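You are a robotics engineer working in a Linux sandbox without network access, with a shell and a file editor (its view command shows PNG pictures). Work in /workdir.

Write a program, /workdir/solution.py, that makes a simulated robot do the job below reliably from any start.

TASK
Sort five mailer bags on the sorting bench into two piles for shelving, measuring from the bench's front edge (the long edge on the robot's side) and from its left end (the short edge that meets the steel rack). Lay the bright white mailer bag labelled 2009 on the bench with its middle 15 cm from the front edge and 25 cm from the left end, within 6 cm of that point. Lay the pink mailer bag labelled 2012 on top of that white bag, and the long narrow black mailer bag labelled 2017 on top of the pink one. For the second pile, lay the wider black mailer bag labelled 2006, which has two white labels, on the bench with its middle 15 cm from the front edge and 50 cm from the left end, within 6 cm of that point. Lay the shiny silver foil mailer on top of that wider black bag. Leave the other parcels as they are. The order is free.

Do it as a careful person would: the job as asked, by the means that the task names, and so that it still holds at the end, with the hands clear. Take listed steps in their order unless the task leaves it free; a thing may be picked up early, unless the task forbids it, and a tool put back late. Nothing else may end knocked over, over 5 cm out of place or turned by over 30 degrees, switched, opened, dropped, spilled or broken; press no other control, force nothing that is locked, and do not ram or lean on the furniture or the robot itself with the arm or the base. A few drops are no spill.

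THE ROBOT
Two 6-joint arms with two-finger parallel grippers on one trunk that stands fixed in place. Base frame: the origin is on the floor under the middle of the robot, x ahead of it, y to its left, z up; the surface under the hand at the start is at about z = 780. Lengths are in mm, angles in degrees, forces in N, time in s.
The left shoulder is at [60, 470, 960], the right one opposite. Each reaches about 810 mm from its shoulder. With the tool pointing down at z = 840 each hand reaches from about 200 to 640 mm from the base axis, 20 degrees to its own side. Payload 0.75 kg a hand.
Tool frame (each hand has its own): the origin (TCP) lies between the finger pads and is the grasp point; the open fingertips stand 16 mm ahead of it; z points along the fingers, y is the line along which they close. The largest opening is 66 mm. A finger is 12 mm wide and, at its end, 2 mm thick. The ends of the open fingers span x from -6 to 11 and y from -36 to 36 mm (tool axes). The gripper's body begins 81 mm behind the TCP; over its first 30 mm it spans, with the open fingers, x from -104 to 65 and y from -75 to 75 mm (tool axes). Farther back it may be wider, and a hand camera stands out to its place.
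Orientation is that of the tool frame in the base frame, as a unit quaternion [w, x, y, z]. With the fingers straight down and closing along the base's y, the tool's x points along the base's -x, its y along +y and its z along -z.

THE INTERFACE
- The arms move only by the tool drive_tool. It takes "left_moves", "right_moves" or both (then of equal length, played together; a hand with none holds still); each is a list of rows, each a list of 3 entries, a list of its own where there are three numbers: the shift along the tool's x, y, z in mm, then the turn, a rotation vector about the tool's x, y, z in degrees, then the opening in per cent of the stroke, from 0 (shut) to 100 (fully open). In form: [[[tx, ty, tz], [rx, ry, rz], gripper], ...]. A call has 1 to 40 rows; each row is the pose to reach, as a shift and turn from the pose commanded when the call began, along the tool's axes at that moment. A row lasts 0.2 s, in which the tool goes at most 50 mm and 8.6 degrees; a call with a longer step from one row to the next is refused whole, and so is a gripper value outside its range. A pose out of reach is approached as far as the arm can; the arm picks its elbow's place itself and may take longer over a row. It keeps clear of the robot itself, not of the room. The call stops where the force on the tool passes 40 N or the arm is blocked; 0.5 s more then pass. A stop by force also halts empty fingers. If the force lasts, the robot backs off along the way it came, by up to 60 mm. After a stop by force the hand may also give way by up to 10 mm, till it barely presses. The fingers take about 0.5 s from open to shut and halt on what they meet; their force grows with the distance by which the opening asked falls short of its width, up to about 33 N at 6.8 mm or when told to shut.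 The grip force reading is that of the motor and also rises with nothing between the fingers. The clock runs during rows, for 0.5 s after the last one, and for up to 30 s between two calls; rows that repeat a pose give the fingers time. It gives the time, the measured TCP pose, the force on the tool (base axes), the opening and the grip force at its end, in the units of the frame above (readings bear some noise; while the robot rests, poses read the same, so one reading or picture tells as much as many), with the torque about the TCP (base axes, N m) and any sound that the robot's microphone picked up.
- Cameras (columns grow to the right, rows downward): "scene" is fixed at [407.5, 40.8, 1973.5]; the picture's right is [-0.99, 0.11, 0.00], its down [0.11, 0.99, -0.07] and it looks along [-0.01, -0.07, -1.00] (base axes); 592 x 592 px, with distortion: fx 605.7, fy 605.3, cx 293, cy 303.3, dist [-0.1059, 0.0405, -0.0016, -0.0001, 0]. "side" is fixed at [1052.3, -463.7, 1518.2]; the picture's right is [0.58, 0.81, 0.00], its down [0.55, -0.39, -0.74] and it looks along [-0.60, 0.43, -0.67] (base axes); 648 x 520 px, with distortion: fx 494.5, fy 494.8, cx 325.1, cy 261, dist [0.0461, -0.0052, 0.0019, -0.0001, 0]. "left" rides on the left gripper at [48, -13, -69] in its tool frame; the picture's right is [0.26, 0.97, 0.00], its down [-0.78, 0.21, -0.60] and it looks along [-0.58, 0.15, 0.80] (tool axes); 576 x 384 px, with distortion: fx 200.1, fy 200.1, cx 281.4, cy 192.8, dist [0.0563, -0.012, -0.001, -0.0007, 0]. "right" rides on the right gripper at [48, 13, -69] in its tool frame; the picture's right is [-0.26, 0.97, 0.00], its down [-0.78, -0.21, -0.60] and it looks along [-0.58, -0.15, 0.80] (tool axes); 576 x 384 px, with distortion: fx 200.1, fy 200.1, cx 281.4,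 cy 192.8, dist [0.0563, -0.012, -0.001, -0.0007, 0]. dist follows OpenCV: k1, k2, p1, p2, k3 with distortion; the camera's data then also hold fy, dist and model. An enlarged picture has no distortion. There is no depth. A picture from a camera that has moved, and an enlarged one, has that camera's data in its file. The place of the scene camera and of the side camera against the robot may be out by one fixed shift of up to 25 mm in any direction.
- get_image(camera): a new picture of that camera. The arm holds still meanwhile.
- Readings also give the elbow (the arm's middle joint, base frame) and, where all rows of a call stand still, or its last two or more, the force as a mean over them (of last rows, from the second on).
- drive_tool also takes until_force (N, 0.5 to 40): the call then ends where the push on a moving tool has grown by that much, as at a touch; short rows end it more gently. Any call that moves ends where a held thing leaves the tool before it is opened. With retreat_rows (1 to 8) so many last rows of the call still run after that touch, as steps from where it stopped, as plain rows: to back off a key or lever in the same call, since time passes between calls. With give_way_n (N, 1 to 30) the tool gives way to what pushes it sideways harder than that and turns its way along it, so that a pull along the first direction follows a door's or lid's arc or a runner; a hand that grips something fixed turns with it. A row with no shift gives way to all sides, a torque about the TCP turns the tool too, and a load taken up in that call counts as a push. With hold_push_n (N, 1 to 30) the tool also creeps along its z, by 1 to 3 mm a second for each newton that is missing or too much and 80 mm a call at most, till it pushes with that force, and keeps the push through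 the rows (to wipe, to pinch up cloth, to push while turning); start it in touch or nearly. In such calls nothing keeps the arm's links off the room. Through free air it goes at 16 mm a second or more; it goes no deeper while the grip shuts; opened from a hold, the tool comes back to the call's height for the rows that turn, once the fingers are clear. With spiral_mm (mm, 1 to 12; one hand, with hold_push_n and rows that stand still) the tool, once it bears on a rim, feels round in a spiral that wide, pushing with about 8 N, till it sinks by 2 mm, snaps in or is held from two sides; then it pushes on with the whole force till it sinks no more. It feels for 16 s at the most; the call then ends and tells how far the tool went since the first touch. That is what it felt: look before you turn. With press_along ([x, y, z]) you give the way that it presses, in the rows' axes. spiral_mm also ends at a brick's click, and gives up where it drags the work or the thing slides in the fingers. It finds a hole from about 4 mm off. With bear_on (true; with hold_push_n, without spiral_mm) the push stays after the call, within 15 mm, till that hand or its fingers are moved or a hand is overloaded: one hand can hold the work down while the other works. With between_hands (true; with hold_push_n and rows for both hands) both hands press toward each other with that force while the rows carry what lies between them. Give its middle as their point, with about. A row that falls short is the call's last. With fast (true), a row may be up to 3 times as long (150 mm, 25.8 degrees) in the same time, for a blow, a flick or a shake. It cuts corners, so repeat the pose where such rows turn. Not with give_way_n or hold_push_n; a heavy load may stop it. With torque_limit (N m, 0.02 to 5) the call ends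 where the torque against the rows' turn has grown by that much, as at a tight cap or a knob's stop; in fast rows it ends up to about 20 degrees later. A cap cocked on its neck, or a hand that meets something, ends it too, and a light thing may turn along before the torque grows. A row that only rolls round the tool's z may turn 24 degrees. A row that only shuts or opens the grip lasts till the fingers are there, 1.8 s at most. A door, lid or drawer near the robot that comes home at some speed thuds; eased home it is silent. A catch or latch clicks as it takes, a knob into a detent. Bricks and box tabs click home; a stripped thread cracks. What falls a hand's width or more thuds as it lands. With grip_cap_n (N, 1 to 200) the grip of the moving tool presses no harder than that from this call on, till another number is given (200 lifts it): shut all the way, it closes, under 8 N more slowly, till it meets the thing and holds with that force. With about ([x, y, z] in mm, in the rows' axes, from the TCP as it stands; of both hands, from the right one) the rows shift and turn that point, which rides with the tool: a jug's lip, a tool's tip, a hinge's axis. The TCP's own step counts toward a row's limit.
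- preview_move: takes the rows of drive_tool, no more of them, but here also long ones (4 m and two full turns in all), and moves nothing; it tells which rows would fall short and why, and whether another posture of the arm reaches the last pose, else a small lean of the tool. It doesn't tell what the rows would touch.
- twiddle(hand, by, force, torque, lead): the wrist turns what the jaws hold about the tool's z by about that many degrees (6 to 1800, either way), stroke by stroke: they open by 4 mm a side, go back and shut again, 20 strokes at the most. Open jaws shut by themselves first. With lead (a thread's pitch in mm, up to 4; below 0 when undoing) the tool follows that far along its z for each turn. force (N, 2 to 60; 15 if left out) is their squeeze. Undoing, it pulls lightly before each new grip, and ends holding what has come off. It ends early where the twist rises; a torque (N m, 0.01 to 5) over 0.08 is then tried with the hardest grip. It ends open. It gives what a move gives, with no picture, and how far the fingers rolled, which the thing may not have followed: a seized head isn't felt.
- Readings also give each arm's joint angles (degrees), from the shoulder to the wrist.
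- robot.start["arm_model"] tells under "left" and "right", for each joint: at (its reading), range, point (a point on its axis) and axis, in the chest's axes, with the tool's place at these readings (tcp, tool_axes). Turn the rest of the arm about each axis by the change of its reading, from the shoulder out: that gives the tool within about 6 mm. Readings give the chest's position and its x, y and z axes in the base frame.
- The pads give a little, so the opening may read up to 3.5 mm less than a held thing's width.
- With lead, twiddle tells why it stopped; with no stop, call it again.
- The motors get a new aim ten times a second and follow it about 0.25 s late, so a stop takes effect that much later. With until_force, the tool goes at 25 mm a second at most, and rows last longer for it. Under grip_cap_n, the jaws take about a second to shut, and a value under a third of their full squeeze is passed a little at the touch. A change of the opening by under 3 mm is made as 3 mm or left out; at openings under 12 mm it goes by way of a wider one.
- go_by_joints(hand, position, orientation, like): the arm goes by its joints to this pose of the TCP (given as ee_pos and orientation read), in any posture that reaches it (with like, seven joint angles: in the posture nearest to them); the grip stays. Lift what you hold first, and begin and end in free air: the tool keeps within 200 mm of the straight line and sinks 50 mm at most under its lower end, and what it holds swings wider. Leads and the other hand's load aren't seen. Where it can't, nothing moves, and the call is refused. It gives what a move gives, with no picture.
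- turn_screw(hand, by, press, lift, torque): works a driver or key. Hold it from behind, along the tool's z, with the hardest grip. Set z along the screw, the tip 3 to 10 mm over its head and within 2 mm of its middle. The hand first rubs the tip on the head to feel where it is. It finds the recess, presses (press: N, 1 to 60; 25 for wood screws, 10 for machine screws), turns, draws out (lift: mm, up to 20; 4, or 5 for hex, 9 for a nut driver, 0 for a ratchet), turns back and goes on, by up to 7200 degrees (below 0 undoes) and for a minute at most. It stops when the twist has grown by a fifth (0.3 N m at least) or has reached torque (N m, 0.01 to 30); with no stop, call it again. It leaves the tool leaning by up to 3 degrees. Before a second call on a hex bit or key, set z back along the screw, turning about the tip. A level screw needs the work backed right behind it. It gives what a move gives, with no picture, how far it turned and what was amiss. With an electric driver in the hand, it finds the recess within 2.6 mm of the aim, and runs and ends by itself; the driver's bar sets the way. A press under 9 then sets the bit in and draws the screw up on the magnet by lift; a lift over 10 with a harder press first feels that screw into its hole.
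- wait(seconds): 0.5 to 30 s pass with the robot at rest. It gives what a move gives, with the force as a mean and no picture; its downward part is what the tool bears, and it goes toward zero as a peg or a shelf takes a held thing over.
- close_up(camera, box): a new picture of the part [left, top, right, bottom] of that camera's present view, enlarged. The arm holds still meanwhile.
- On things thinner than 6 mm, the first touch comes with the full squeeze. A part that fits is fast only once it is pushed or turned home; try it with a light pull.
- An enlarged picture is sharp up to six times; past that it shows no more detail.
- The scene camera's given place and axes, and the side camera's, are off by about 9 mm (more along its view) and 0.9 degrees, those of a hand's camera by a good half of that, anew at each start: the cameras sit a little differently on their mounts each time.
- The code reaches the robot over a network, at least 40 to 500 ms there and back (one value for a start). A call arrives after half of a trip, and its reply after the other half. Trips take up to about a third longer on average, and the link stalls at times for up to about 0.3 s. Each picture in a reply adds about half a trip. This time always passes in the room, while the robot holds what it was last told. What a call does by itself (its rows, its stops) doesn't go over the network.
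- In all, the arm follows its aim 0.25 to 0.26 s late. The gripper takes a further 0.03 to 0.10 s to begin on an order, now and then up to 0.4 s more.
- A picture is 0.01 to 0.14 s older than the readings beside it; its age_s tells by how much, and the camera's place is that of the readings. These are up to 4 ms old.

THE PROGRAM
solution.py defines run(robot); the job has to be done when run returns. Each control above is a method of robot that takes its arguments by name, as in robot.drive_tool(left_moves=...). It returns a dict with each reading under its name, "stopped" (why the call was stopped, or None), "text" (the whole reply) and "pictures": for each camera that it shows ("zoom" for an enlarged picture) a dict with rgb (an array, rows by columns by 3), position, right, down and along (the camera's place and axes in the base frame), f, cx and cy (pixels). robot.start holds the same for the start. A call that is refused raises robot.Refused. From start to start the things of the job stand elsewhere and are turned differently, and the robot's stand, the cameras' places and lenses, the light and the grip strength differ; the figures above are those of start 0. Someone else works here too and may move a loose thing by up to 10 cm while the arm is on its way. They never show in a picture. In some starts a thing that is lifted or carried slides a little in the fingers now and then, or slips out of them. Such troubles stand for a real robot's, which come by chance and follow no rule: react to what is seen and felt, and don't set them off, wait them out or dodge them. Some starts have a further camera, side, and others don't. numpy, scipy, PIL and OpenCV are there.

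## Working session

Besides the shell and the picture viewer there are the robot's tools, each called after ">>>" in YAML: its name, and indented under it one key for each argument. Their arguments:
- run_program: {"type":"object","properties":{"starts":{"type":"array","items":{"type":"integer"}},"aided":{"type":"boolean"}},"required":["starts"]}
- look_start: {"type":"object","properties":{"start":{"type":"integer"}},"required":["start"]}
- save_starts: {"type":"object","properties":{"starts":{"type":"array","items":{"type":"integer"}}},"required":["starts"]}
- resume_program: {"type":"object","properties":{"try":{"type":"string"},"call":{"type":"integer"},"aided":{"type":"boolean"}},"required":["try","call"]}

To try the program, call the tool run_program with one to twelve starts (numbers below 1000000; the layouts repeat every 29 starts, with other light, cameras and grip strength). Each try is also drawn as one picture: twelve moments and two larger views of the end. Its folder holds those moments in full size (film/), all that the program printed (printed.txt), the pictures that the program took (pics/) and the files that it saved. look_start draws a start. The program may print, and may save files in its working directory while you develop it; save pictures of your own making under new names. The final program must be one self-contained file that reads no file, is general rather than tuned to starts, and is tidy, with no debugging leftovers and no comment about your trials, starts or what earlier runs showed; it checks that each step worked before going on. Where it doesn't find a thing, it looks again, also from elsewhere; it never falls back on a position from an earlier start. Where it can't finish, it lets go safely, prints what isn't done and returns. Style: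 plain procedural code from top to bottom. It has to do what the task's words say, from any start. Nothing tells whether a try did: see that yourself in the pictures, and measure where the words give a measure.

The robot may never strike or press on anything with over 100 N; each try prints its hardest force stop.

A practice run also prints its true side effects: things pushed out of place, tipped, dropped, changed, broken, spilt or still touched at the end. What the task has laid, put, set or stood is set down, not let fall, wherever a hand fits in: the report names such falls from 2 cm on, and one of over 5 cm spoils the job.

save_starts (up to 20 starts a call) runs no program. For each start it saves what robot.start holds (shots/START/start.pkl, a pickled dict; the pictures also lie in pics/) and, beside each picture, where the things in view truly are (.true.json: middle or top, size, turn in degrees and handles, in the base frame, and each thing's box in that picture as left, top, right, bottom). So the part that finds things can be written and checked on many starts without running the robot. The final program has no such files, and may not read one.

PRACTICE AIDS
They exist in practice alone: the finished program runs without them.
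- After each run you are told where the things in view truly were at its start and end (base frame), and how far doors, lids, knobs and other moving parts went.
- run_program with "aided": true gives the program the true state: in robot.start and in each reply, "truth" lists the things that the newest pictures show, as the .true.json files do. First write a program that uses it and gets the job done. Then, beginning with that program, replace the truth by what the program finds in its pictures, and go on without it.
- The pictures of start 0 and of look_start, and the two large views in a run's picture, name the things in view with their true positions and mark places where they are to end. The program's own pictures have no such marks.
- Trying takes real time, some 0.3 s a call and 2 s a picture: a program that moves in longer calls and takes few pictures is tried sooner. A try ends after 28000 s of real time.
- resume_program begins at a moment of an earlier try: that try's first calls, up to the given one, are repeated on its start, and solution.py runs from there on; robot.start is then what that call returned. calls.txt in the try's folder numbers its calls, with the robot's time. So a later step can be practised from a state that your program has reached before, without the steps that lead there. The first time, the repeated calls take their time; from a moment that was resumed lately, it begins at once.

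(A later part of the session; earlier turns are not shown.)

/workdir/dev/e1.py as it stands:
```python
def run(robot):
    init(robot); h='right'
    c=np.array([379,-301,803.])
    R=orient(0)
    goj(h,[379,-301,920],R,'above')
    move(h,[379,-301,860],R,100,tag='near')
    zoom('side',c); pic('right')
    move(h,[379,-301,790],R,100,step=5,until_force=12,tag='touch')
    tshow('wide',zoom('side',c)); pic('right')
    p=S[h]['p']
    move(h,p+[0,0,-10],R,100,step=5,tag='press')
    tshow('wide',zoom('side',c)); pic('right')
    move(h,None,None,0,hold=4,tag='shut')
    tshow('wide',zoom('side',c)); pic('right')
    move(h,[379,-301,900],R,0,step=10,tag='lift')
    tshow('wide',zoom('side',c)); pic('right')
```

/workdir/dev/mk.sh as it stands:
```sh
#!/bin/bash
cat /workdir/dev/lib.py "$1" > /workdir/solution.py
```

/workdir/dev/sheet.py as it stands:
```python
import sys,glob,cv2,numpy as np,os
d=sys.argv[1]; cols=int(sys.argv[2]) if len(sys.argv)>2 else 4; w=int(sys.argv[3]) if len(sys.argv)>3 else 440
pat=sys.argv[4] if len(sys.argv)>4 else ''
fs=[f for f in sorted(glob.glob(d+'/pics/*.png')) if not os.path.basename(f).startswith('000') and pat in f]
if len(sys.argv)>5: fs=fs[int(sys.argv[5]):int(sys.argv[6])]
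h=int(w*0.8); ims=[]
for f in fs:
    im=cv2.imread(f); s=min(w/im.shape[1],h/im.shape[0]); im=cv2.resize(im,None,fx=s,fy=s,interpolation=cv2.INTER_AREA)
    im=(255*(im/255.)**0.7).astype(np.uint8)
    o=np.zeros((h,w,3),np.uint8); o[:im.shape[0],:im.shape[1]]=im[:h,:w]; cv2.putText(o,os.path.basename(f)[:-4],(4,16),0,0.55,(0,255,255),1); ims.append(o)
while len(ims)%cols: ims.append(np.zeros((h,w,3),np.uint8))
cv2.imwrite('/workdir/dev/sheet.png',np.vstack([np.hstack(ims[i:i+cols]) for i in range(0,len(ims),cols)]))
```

>>> run_program:
  starts: [0]
  aided: true

```text
start 0: the program crashed; ended at 6 s after 6 calls; force stops 0; side effects: mailer is still touched; picture: runs/004_start0/film.png
truly, at the start (base frame, mm): mailer bag middle [625.0, 263.0, 807.0], turned 90.0 degrees; sorting bench front top [365.0, -450.0, 780.0], turned -90.0 degrees; mailer bag middle [618.0, 68.0, 800.0], turned -90.0 degrees; mailer bag middle [665.0, -131.0, 805.0], turned -179.0 degrees; mailer bag middle [379.0, -301.0, 803.0], turned 0.0 degrees; foil mailer middle [599.0, -306.0, 799.0], turned -10.0 degrees; parcel box middle [740.0, 680.0, 1179.0], turned -92.0 degrees
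truly, at the end (base frame, mm): mailer bag middle [625.0, 263.0, 807.0], turned 90.0 degrees; sorting bench front top [365.0, -450.0, 780.0], turned -90.0 degrees; mailer bag middle [618.0, 68.0, 800.0], turned -90.0 degrees; mailer bag middle [665.0, -131.0, 805.0], turned -179.0 degrees; mailer bag middle [381.0, -300.0, 797.0]; foil mailer middle [599.0, -306.0, 799.0], turned -10.0 degrees; parcel box middle [600.0, -475.0, 815.0], turned -84.0 degrees; parcel box middle [610.0, -615.0, 810.0], turned -94.0 degrees; parcel box middle [740.0, 680.0, 1179.0], turned -92.0 degrees
above      t=1.4 right cmd[ 379. -301.  920.] p[ 377.3 -299.9  909. ] d[ -1.7   1.1 -11. ] dR[-0.9  1.8 -0.1] F[14.8  7.5  0.1] op 65.9 gf 0.0 j[ 28.2   8.2   0.  109.6   0.   64.2  28.2] stop=None
near       t=2.4 right cmd[ 379. -301.  860.] p[ 377.8 -300.5  859.2] d[-1.2  0.5 -0.8] dR[-0.1  0.2 -0.1] F[3.  2.7 6.4] op 65.9 gf 0.0 j[ 28.1  12.3   0.  114.9   0.   53.   28.1] stop=None
touch      t=6.1 right cmd[ 379. -301.  790.] p[ 383.7 -298.8  806.3] d[ 4.7  2.2 16.3] dR[ 0.5 -1.  -0.1] F[ 0.1 -0.4  1.3] op 65.9 gf 0.1 j[ 27.9  19.3   0.  117.1  -0.1  42.5  28. ] stop=stopped in row 14 (right hand): the force on the tool changed by as much as was asked; the commanded pose now lies on the row's line, as far along as the tool got
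      ["stopped in row 14 (right hand): the force on the tool changed by as much as was asked; the commanded pose now lies on the row's line, as far along as the tool got"]
Traceback (most recent call last):
  File "solution.py", line 85, in run
    tshow('wide',zoom('side',c)); pic('right')
    ~~~~~^^^^^^^^^^^^^^^^^^^^^^^
  File "solution.py", line 74, in tshow
    T=truth(r)
  File "solution.py", line 71, in truth
    o[NAMES.get(tuple(int(v) for v in t['size'][:2]),str(t['size']))]=t
                                      ~^^^^^^^^
KeyError: 'size'
```

```bash
cd /workdir; python3 dev/sheet.py runs/004_start0 3 600; sed -i "s/o\[NAMES.get(tuple(int(v) for v in t\['size'\]\[:2\]),str(t\['size'\]))\]=t/o[NAMES.get(tuple(int(v) for v in t.get('size',[0,0])[:2]),'soft%d'%len(o))]=t/" dev/lib.py; dev/mk.sh dev/e1.py
```

```text
(no output)
```

View /workdir/dev/sheet.png

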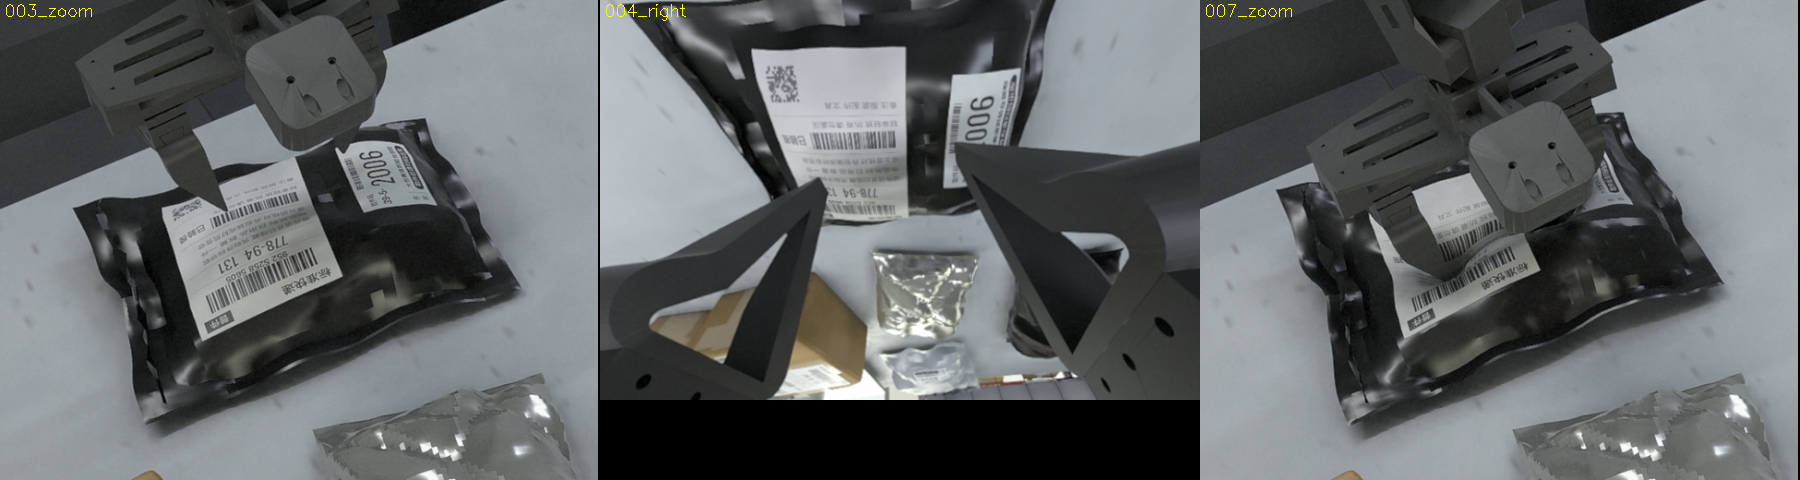

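>>> run_program:
  starts: [0]
  aided: true

```text
start 0: the program ran to its end; ended at 14 s after 16 calls; force stops 0; side effects: mailer is still touched; picture: runs/005_start0/film.png
truly, at the start (base frame, mm): mailer bag middle [625.0, 263.0, 807.0], turned 90.0 degrees; sorting bench front top [365.0, -450.0, 780.0], turned -90.0 degrees; mailer bag middle [618.0, 68.0, 800.0], turned -90.0 degrees; mailer bag middle [665.0, -131.0, 805.0], turned -179.0 degrees; mailer bag middle [379.0, -301.0, 803.0], turned 0.0 degrees; foil mailer middle [599.0, -306.0, 799.0], turned -10.0 degrees; parcel box middle [740.0, 680.0, 1179.0], turned -92.0 degrees
truly, at the end (base frame, mm): mailer bag middle [625.0, 263.0, 807.0], turned 90.0 degrees; sorting bench front top [365.0, -450.0, 780.0], turned -90.0 degrees; mailer bag middle [618.0, 68.0, 800.0], turned -90.0 degrees; mailer bag middle [665.0, -131.0, 805.0], turned -179.0 degrees; mailer bag middle [374.0, -301.0, 876.0]; foil mailer middle [599.0, -306.0, 799.0], turned -10.0 degrees; parcel box middle [600.0, -475.0, 815.0], turned -84.0 degrees; parcel box middle [610.0, -615.0, 810.0], turned -94.0 degrees; parcel box middle [740.0, 680.0, 1179.0], turned -92.0 degrees
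: {'name': 'mailer bag', 'centre': [665.0, -131.0, 805.0], 'size': [235.0, 117.0, 50.0], 'yaw': -179.0, 'tilt': 0, 'foot_top_z': [780.0, 830.0]}, 'soft3': {'name': 'mailer bag', 'centre': [382.0, -300.0, 797.0], 'corners': [[468.0, -207.0, 789.0], [304.0, -194.0, 794.0], [298.0, -389.0, 822.0], [454.0, -406.0, 796.0]], 'top_z': 827.0}, 'foil': {'name': 'foil mailer', 'centre': [599.0, -306.0, 799.0], 'size': [200.0, 120.0, 37.0], 'yaw': -10.0, 'tilt': 0, 'foot_top_z': [780.0, 817.0]}}
shut       t=10.7 right cmd[ 383.1 -298.8  795.3] p[ 386.  -296.6  803.8] d[2.9 2.2 8.5] dR[ 0.5 -1.  -0.1] F[-7.2 -2.1 13.5] op 7.3 gf 29.7 j[ 28.   20.1   0.  116.4   0.   42.4  28. ] stop=None
   TRUE ? {'white': {'name': 'mailer bag', 'centre': [625.0, 263.0, 807.0], 'size': [174.0, 230.0, 53.0], 'yaw': 90.0, 'tilt': 0, 'foot_top_z': [780.0, 834.0]}, 'pink': {'name': 'mailer bag', 'centre': [618.0, 68.0, 800.0], 'size': [160.0, 187.0, 40.0], 'yaw': -90.0, 'tilt': 0, 'foot_top_z': [780.0, 820.0]}, 'long': {'name': 'mailer bag', 'centre': [665.0, -131.0, 805.0], 'size': [235.0, 117.0, 50.0], 'yaw': -179.0, 'tilt': 0, 'foot_top_z': [780.0, 830.0]}, 'soft3': {'name': 'mailer bag', 'centre': [385.0, -295.0, 797.0], 'corners': [[473.0, -213.0, 789.0], [318.0, -199.0, 797.0], [303.0, -365.0, 831.0], [444.0, -395.0, 798.0]], 'top_z': 834.0}, 'foil': {'name': 'foil mailer', 'centre': [599.0, -306.0, 799.0], 'size': [200.0, 120.0, 37.0], 'yaw': -10.0, 'tilt': 0, 'foot_top_z': [780.0, 817.0]}}
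lift       t=13.7 right cmd[ 379. -301.  900.] p[ 374.7 -302.6  889.7] d[ -4.3  -1.6 -10.3] dR[-0.8  1.5 -0.1] F[ -2.3  -0.7 -11.7] op 4.6 gf 21.3 j[ 28.    9.3   0.  112.3   0.   60.2  28.1] stop=None
   TRUE ? {'white': {'name': 'mailer bag', 'centre': [625.0, 263.0, 807.0], 'size': [174.0, 230.0, 53.0], 'yaw': 90.0, 'tilt': 0, 'foot_top_z': [780.0, 834.0]}, 'pink': {'name': 'mailer bag', 'centre': [618.0, 68.0, 800.0], 'size': [160.0, 187.0, 40.0], 'yaw': -90.0, 'tilt': 0, 'foot_top_z': [780.0, 820.0]}, 'long': {'name': 'mailer bag', 'centre': [665.0, -131.0, 805.0], 'size': [235.0, 117.0, 50.0], 'yaw': -179.0, 'tilt': 0, 'foot_top_z': [780.0, 830.0]}, 'soft3': {'name': 'mailer bag', 'centre': [374.0, -301.0, 876.0], 'corners': [[471.0, -229.0, 895.0], [327.0, -196.0, 842.0], [274.0, -343.0, 904.0], [410.0, -411.0, 901.0]], 'top_z': 912.0}, 'foil': {'name': 'foil mailer', 'centre': [599.0, -306.0, 799.0], 'size': [200.0, 120.0, 37.0], 'yaw': -10.0, 'tilt': 0, 'foot_top_z': [780.0, 817.0]}}
```

```bash
cd /workdir; python3 dev/sheet.py runs/005_start0 4 450; cut -c1-260 runs/005_start0/printed.txt
```

```text
above      t=1.4 right cmd[ 379. -301.  920.] p[ 377.2 -300.   909.3] d[ -1.8   1.  -10.7] dR[-0.9  1.7 -0.2] F[14.8  7.6  0.2] op 65.9 gf 0.0 j[ 28.2   8.1   0.  109.7   0.   64.2  28.3] stop=None
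near       t=2.4 right cmd[ 379. -301.  860.] p[ 377.7 -300.6  859.3] d[-1.3  0.4 -0.7] dR[-0.1  0.2 -0.2] F[2.9 2.8 6.3] op 65.9 gf 0.0 j[ 28.1  12.3   0.  115.    0.   53.   28.2] stop=None
touch      t=6.1 right cmd[ 379. -301.  790.] p[ 383.1 -298.8  805.3] d[ 4.1  2.2 15.3] dR[ 0.5 -0.8 -0.1] F[-3.9 -1.7  0.6] op 65.9 gf 0.1 j[ 27.9  19.5   0.  117.1   0.1  42.6  27.8] stop=stopped in row 14 (right hand): the force on the tool changed by as mu
      ["stopped in row 14 (right hand): the force on the tool changed by as much as was asked; the commanded pose now lies on the row's line, as far along as the tool got"]
   TRUE ? {'white': {'name': 'mailer bag', 'centre': [625.0, 263.0, 807.0], 'size': [174.0, 230.0, 53.0], 'yaw': 90.0, 'tilt': 0, 'foot_top_z': [780.0, 834.0]}, 'pink': {'name': 'mailer bag', 'centre': [618.0, 68.0, 800.0], 'size': [160.0, 187.0, 40.0], 'yaw':
press      t=7.3 right cmd[ 383.1 -298.8  795.3] p[ 384.9 -298.1  803.9] d[1.8 0.7 8.6] dR[ 0.5 -0.9 -0.2] F[-12.8  -7.9  12.9] op 65.6 gf 0.1 j[ 27.9  19.9   0.  116.8   0.   42.4  28. ] stop=None
   TRUE ? {'white': {'name': 'mailer bag', 'centre': [625.0, 263.0, 807.0], 'size': [174.0, 230.0, 53.0], 'yaw': 90.0, 'tilt': 0, 'foot_top_z': [780.0, 834.0]}, 'pink': {'name': 'mailer bag', 'centre': [618.0, 68.0, 800.0], 'size': [160.0, 187.0, 40.0], 'yaw':
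shut       t=10.7 right cmd[ 383.1 -298.8  795.3] p[ 386.  -296.6  803.8] d[2.9 2.2 8.5] dR[ 0.5 -1.  -0.1] F[-7.2 -2.1 13.5] op 7.3 gf 29.7 j[ 28.   20.1   0.  116.4   0.   42.4  28. ] stop=None
   TRUE ? {'white': {'name': 'mailer bag', 'centre': [625.0, 263.0, 807.0], 'size': [174.0, 230.0, 53.0], 'yaw': 90.0, 'tilt': 0, 'foot_top_z': [780.0, 834.0]}, 'pink': {'name': 'mailer bag', 'centre': [618.0, 68.0, 800.0], 'size': [160.0, 187.0, 40.0], 'yaw':
lift       t=13.7 right cmd[ 379. -301.  900.] p[ 374.7 -302.6  889.7] d[ -4.3  -1.6 -10.3] dR[-0.8  1.5 -0.1] F[ -2.3  -0.7 -11.7] op 4.6 gf 21.3 j[ 28.    9.3   0.  112.3   0.   60.2  28.1] stop=None
   TRUE ? {'white': {'name': 'mailer bag', 'centre': [625.0, 263.0, 807.0], 'size': [174.0, 230.0, 53.0], 'yaw': 90.0, 'tilt': 0, 'foot_top_z': [780.0, 834.0]}, 'pink': {'name': 'mailer bag', 'centre': [618.0, 68.0, 800.0], 'size': [160.0, 187.0, 40.0], 'yaw':
```

View /workdir/dev/sheet.png

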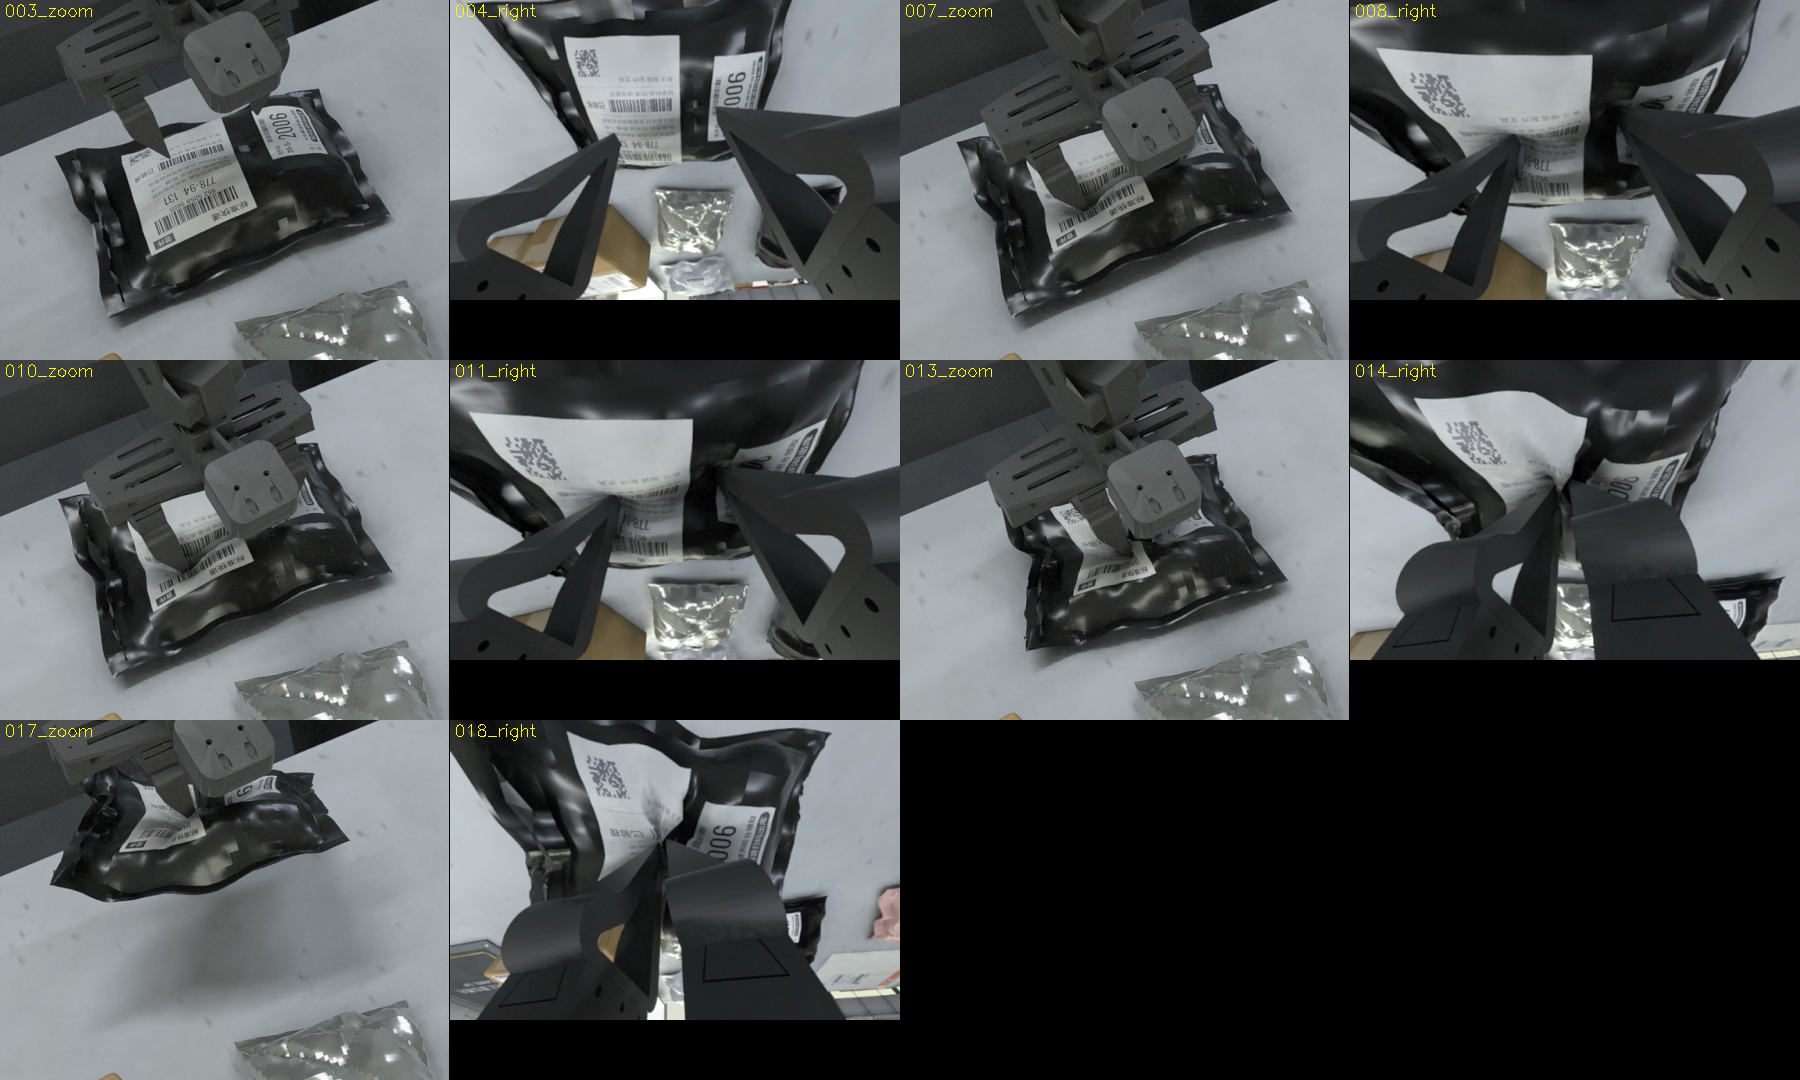

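```bash
cd /workdir; python3 -c "
import pickle, numpy as np, cv2, json
np.set_printoptions(precision=0,suppress=True,linewidth=200)
N={(174,230):'white',(160,187):'pink',(235,117):'long',(176,217):'wide',(200,120):'foil'}
L=np.array([60,470]);R=np.array([60,-470])
for i in range(40):
    s=pickle.load(open(f'shots/{i}/start.pkl','rb'))
    t=json.load(open(f'shots/{i}/pics/000_scene.true.json'))['things']
    b=[x for x in t if 'bench' in x['name']][0]
    fx=b['top'][0]-130; ly=b['top'][1]+850
    o=f'{i:2d} {b[\"top\"]} {b[\"yaw\"]} side={\"side\" in s[\"pictures\"]} '
    P={N[tuple(int(v) for v in x['size'][:2])]:np.array(x['centre'][:2]) for x in t if 'mailer' in x['name']}
    P['t1']=np.array([fx+150,ly-250]);P['t2']=np.array([fx+150,ly-500])
    for k,p in P.items(): o+=f' {k} {np.linalg.norm(p-L):.0f}/{np.linalg.norm(p-R):.0f}'
    print(o, np.array(s['left_ee_pos']))
m=s['arm_model']['right'];p=np.array(m['point']);print(np.linalg.norm(np.diff(np.vstack([p,m['tcp']]),axis=0),axis=1))
print(m)
ims=[]
for i in range(18,30):
    s=pickle.load(open(f'shots/{i}/start.pkl','rb'))
    im=cv2.resize(s['pictures']['scene']['rgb'],(450,450))[:,:,::-1].copy()
    cv2.putText(im,str(i),(380,40),0,1.2,(0,255,255),2); ims.append(im)
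cv2.imwrite('dev/m.png',np.vstack([np.hstack(ims[k:k+4]) for k in (0,4,8)]))
"
```

```text
 0 [365.0, -450.0, 780.0] -90.0 side=True  white 602/925 pink 688/775 long 853/694 wide 834/361 foil 945/563 t1 456/700 t2 656/492 [ 343.  701. 1077.]
 1 [365.0, -550.0, 780.0] -90.0 side=True  white 633/858 pink 788/701 long 946/663 wide 928/326 foil 1016/547 t1 531/613 t2 745/423 [378. 643. 971.]
 2 [315.0, -400.0, 780.0] -90.0 side=True  white 533/975 pink 618/777 long 722/643 wide 770/347 foil 881/574 t1 385/724 t2 588/502 [ 311.  734. 1068.]
 3 [365.0, -450.0, 780.0] -90.0 side=True  white 594/936 pink 692/796 long 814/655 wide 834/361 foil 943/567 t1 456/700 t2 656/492 [ 338.  705. 1046.]
 4 [365.0, -450.0, 780.0] -90.0 side=True  white 594/936 pink 677/774 long 814/655 wide 860/384 foil 933/603 t1 456/700 t2 656/492 [ 338.  705. 1042.]
 5 [365.0, -450.0, 780.0] -90.0 side=True  white 599/918 pink 699/754 long 814/655 wide 837/350 foil 933/570 t1 456/700 t2 656/492 [ 343.  698. 1037.]
 6 [365.0, -450.0, 780.0] -90.0 side=True  white 568/930 pink 706/776 long 865/702 wide 834/361 foil 957/587 t1 456/700 t2 656/492 [ 341.  701. 1045.]
 7 [315.0, -400.0, 780.0] -90.0 side=True  white 518/955 pink 624/790 long 743/643 wide 770/347 foil 861/533 t1 385/724 t2 588/502 [ 313.  733. 1074.]
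 8 [365.0, -450.0, 780.0] -90.0 side=True  white 556/943 pink 704/778 long 836/675 wide 838/372 foil 933/570 t1 456/700 t2 656/492 [ 338.  706. 1051.]
 9 [365.0, -450.0, 780.0] -90.0 side=True  white 596/928 pink 704/760 long 814/655 wide 834/361 foil 942/589 t1 456/700 t2 656/492 [ 342.  700. 1031.]
10 [365.0, -450.0, 780.0] -90.0 side=True  white 594/936 pink 688/775 long 814/655 wide 801/379 foil 933/570 t1 456/700 t2 656/492 [ 334.  708. 1019.]
11 [365.0, -450.0, 780.0] -90.0 side=True  white 592/941 pink 696/791 long 859/710 wide 835/376 foil 933/570 t1 456/700 t2 656/492 [ 338.  706. 1077.]
12 [365.0, -450.0, 780.0] -90.0 side=True  white 582/947 pink 688/775 long 765/618 wide 834/361 foil 933/570 t1 456/700 t2 656/492 [414. 772. 979.]
13 [365.0, -450.0, 780.0] -90.0 side=True  white 594/936 pink 675/774 long 823/644 wide 834/361 foil 933/570 t1 456/700 t2 656/492 [418. 768. 981.]
14 [315.0, -400.0, 780.0] -90.0 side=True  white 513/939 pink 626/782 long 722/641 wide 770/347 foil 863/542 t1 385/724 t2 588/502 [ 367.  202. 1010.]
15 [365.0, -450.0, 780.0] -90.0 side=True  white 594/936 pink 688/775 long 847/678 wide 834/361 foil 933/570 t1 456/700 t2 656/492 [ 339.  702. 1002.]
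16 [315.0, -450.0, 780.0] -90.0 side=True  white 547/906 pink 648/740 long 793/626 wide 817/318 foil 904/536 t1 422/678 t2 633/461 [ 339.  701. 1007.]
17 [365.0, -450.0, 780.0] -90.0 side=True  white 587/954 pink 688/775 long 822/681 wide 834/361 foil 933/570 t1 456/700 t2 656/492 [ 336.  706. 1029.]
18 [315.0, -400.0, 780.0] -90.0 side=True  white 525/936 pink 618/777 long 743/643 wide 770/347 foil 859/589 t1 385/724 t2 588/502 [ 315.  163. 1082.]
19 [365.0, -450.0, 780.0] -90.0 side=True  white 577/970 pink 677/810 long 826/692 wide 834/361 foil 933/570 t1 456/700 t2 656/492 [ 330.  713. 1030.]
20 [365.0, -450.0, 780.0] -90.0 side=True  white 600/981 pink 652/794 long 806/681 wide 803/361 foil 937/603 t1 456/700 t2 656/492 [ 326.  717. 1027.]
21 [365.0, -450.0, 780.0] -90.0 side=True  white 581/954 pink 688/775 long 824/646 wide 789/370 foil 952/595 t1 456/700 t2 656/492 [ 340.   99. 1028.]
22 [365.0, -450.0, 780.0] -90.0 side=True  white 599/908 pink 688/775 long 838/679 wide 834/361 foil 931/558 t1 456/700 t2 656/492 [419. 765. 962.]
23 [365.0, -450.0, 780.0] -90.0 side=True  white 594/936 pink 701/777 long 814/655 wide 834/361 foil 933/570 t1 456/700 t2 656/492 [ 340.  703. 1061.]
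24 [315.0, -400.0, 780.0] -90.0 side=True  white 526/983 pink 618/777 long 756/667 wide 721/384 foil 869/581 t1 385/724 t2 588/502 [ 301.  188. 1099.]
25 [365.0, -450.0, 780.0] -90.0 side=True  white 593/919 pink 688/775 long 825/643 wide 834/361 foil 933/570 t1 456/700 t2 656/492 [ 340.  701. 1032.]
26 [365.0, -450.0, 780.0] -90.0 side=True  white 571/937 pink 688/775 long 814/655 wide 827/353 foil 938/607 t1 456/700 t2 656/492 [335. 705. 972.]
27 [365.0, -450.0, 780.0] -90.0 side=True  white 594/936 pink 688/775 long 814/655 wide 834/361 foil 942/591 t1 456/700 t2 656/492 [ 339.  704. 1068.]
28 [365.0, -400.0, 780.0] -90.0 side=True  white 580/976 pink 645/805 long 778/683 wide 748/410 foil 904/622 t1 423/745 t2 613/531 [ 309.  734. 1017.]
29 [365.0, -450.0, 780.0] -90.0 side=True  white 602/925 pink 688/775 long 853/693 wide 834/361 foil 945/563 t1 456/700 t2 656/492 [420. 765. 982.]
30 [365.0, -550.0, 780.0] -90.0 side=True  white 633/858 pink 789/700 long 946/663 wide 928/326 foil 1016/547 t1 531/613 t2 745/423 [ 379.  644. 1007.]
31 [315.0, -400.0, 780.0] -90.0 side=True  white 533/975 pink 618/777 long 722/643 wide 770/347 foil 881/574 t1 385/724 t2 588/502 [ 311.  733. 1039.]
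32 [365.0, -450.0, 780.0] -90.0 side=True  white 594/936 pink 692/796 long 814/655 wide 834/361 foil 943/567 t1 456/700 t2 656/492 [ 339.  706. 1072.]
33 [365.0, -450.0, 780.0] -90.0 side=True  white 594/936 pink 677/774 long 814/655 wide 860/384 foil 933/603 t1 456/700 t2 656/492 [ 338.  705. 1050.]
34 [365.0, -450.0, 780.0] -90.0 side=True  white 599/918 pink 700/753 long 814/655 wide 837/350 foil 933/570 t1 456/700 t2 656/492 [ 344.  698. 1038.]
35 [365.0, -450.0, 780.0] -90.0 side=True  white 568/930 pink 706/776 long 865/702 wide 834/361 foil 957/587 t1 456/700 t2 656/492 [ 342.  702. 1069.]
36 [315.0, -400.0, 780.0] -90.0 side=True  white 518/955 pink 624/790 long 743/643 wide 770/347 foil 861/533 t1 385/724 t2 588/502 [ 402.  252. 1008.]
37 [365.0, -450.0, 780.0] -90.0 side=True  white 556/943 pink 704/778 long 836/675 wide 838/372 foil 933/570 t1 456/700 t2 656/492 [ 340.   98. 1021.]
38 [365.0, -450.0, 780.0] -90.0 side=True  white 596/928 pink 704/760 long 814/655 wide 834/361 foil 942/589 t1 456/700 t2 656/492 [420. 764. 962.]
39 [365.0, -450.0, 780.0] -90.0 side=True  white 594/936 pink 688/775 long 814/655 wide 801/379 foil 933/570 t1 456/700 t2 656/492 [ 335.  708. 1028.]
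[ 48.   0. 306. 200. 100. 105.  95.]
{'at': [51.85, 17.14, 0.0, 81.53, 0.05, 82.14, 51.77], 'range': [[-175.0, 175.0], [-104.0, 70.0], [0.0, 0.0], [2.0, 178.0], [-175.0, 175.0], [-105.0, 126.0], [-175.0, 175.0]], 'point': [[60.0, -470.0, -48.0], [60.0, -470.0, 0.0], [60.0, -470.0, 0.0], [149.8, -355.7, 269.1], [271.9, -200.2, 239.0], [332.9, -122.5, 223.9], [332.0, -123.6, 119.2]], 'axis': [[0.0, 0.0, 1.0], [-0.7864, 0.6177, 0.0], [0.0, 0.0, 0.0], [-0.7864, 0.6177, 0.0], [0.6106, 0.7774, -0.1507], [-0.7863, 0.6178, 0.0008], [-0.0093, -0.0105, -0.9999]], 'slides': [False, False, False, False, False, False, False], 'tcp': [331.2, -124.6, 24.2], 'tool_axes': [[-1.0, -0.0006, 0.0085], [-0.0007, 0.9999, -0.0105], [-0.0085, -0.0105, -0.9999]]}
```

View /workdir/dev/m.png

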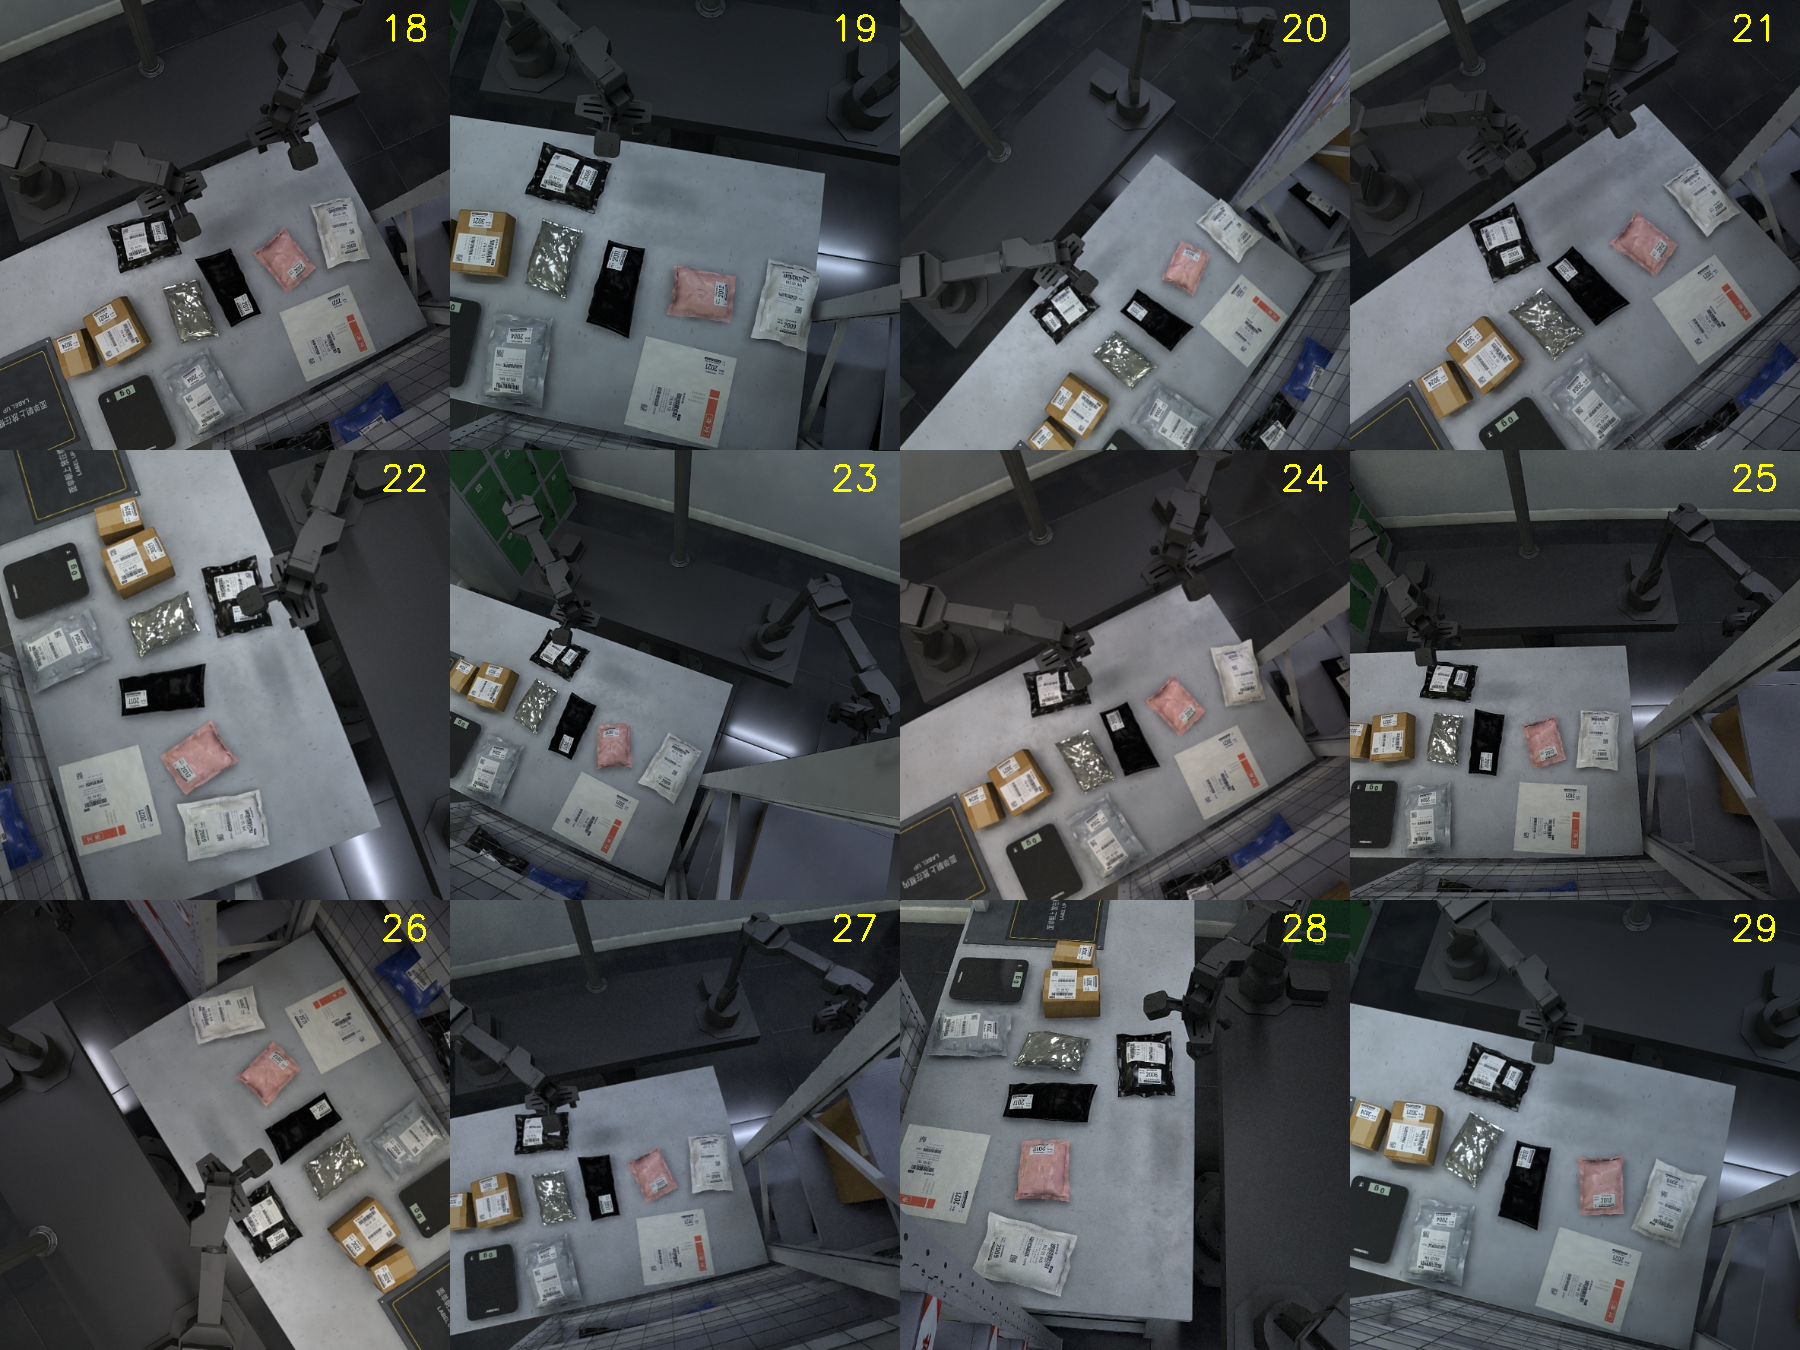

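```bash
cd /workdir; cat > dev/common.py <<'EOF'
import pickle, numpy as np, cv2, json, sys
np.set_printoptions(precision=1,suppress=True,linewidth=200)
N={(174,230):'white',(160,187):'pink',(235,117):'long',(176,217):'wide',(200,120):'foil'}
def load(i):
    s=pickle.load(open(f'/workdir/shots/{i}/start.pkl','rb'))
    t=json.load(open(f'/workdir/shots/{i}/pics/000_scene.true.json'))['things']
    b=[x for x in t if 'bench' in x['name']][0]
    T={N[tuple(int(v) for v in x['size'][:2])]:x for x in t if 'mailer' in x['name']}
    return s,T,np.array([b['top'][0]-130,b['top'][1]+850])
def loadpic(f):
    c=json.load(open(f[:-4]+'.json')); c={k:(np.array(v) if isinstance(v,list) else v) for k,v in c.items()}
    c['rgb']=cv2.imread(f)[:,:,::-1].copy(); return c
def proj(c,P):
    d=np.array(P,float)-c['position']; x=d@c['right']/(d@c['along']); y=d@c['down']/(d@c['along'])
    if 'dist' in c:
        k1,k2,p1,p2,k3=c['dist'];r2=x*x+y*y;k=1+k1*r2+k2*r2*r2+k3*r2**3
        x,y=x*k+2*p1*x*y+p2*(r2+2*x*x),y*k+p1*(r2+2*y*y)+2*p2*x*y
    return np.stack([c['f']*x+c['cx'],c.get('fy',c['f'])*y+c['cy']],-1)
def ortho(c,z,x0,x1,y0,y1,res=2):
    X,Y=np.meshgrid(np.arange(x1,x0,-res),np.arange(y1,y0,-res),indexing='ij')
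    u=proj(c,np.stack([X,Y,np.full_like(X,z)],-1)).astype(np.float32)
    return cv2.remap(c['rgb'],u[...,0],u[...,1],cv2.INTER_LINEAR)
EOF
python3 -c "
import sys; sys.path.insert(0,'dev')
from common import *
ims=[]
for i in [0,1,4,5,6,8,17,20,25,26,27,28]:
    s,T,c0=load(i); c=s['pictures']['scene']
    x0,x1,y0,y1=c0[0]-100,c0[0]+900,c0[1]-600,c0[1]+300
    o=ortho(c,780,x0,x1,y0,y1)[:,:,::-1].copy(); o=(255*(o/255.)**0.7).astype(np.uint8)
    px=lambda p:(int((y1-p[1])/2),int((x1-p[0])/2))
    for a in range(0,801,100): cv2.drawMarker(o,px(c0+[a,0]),(0,0,255),0,8)
    for a in range(0,601,100): cv2.drawMarker(o,px(c0+[0,-a]),(0,0,255),0,8)
    for t in T.values(): cv2.drawMarker(o,px(t['centre']),(0,255,0),0,12)
    cv2.putText(o,str(i),(5,490),0,1,(0,255,255),2); ims.append(o)
cv2.imwrite('dev/m.png',np.vstack([np.hstack(ims[k:k+4]) for k in (0,4,8)]))
"
```

```text
(no output)
```

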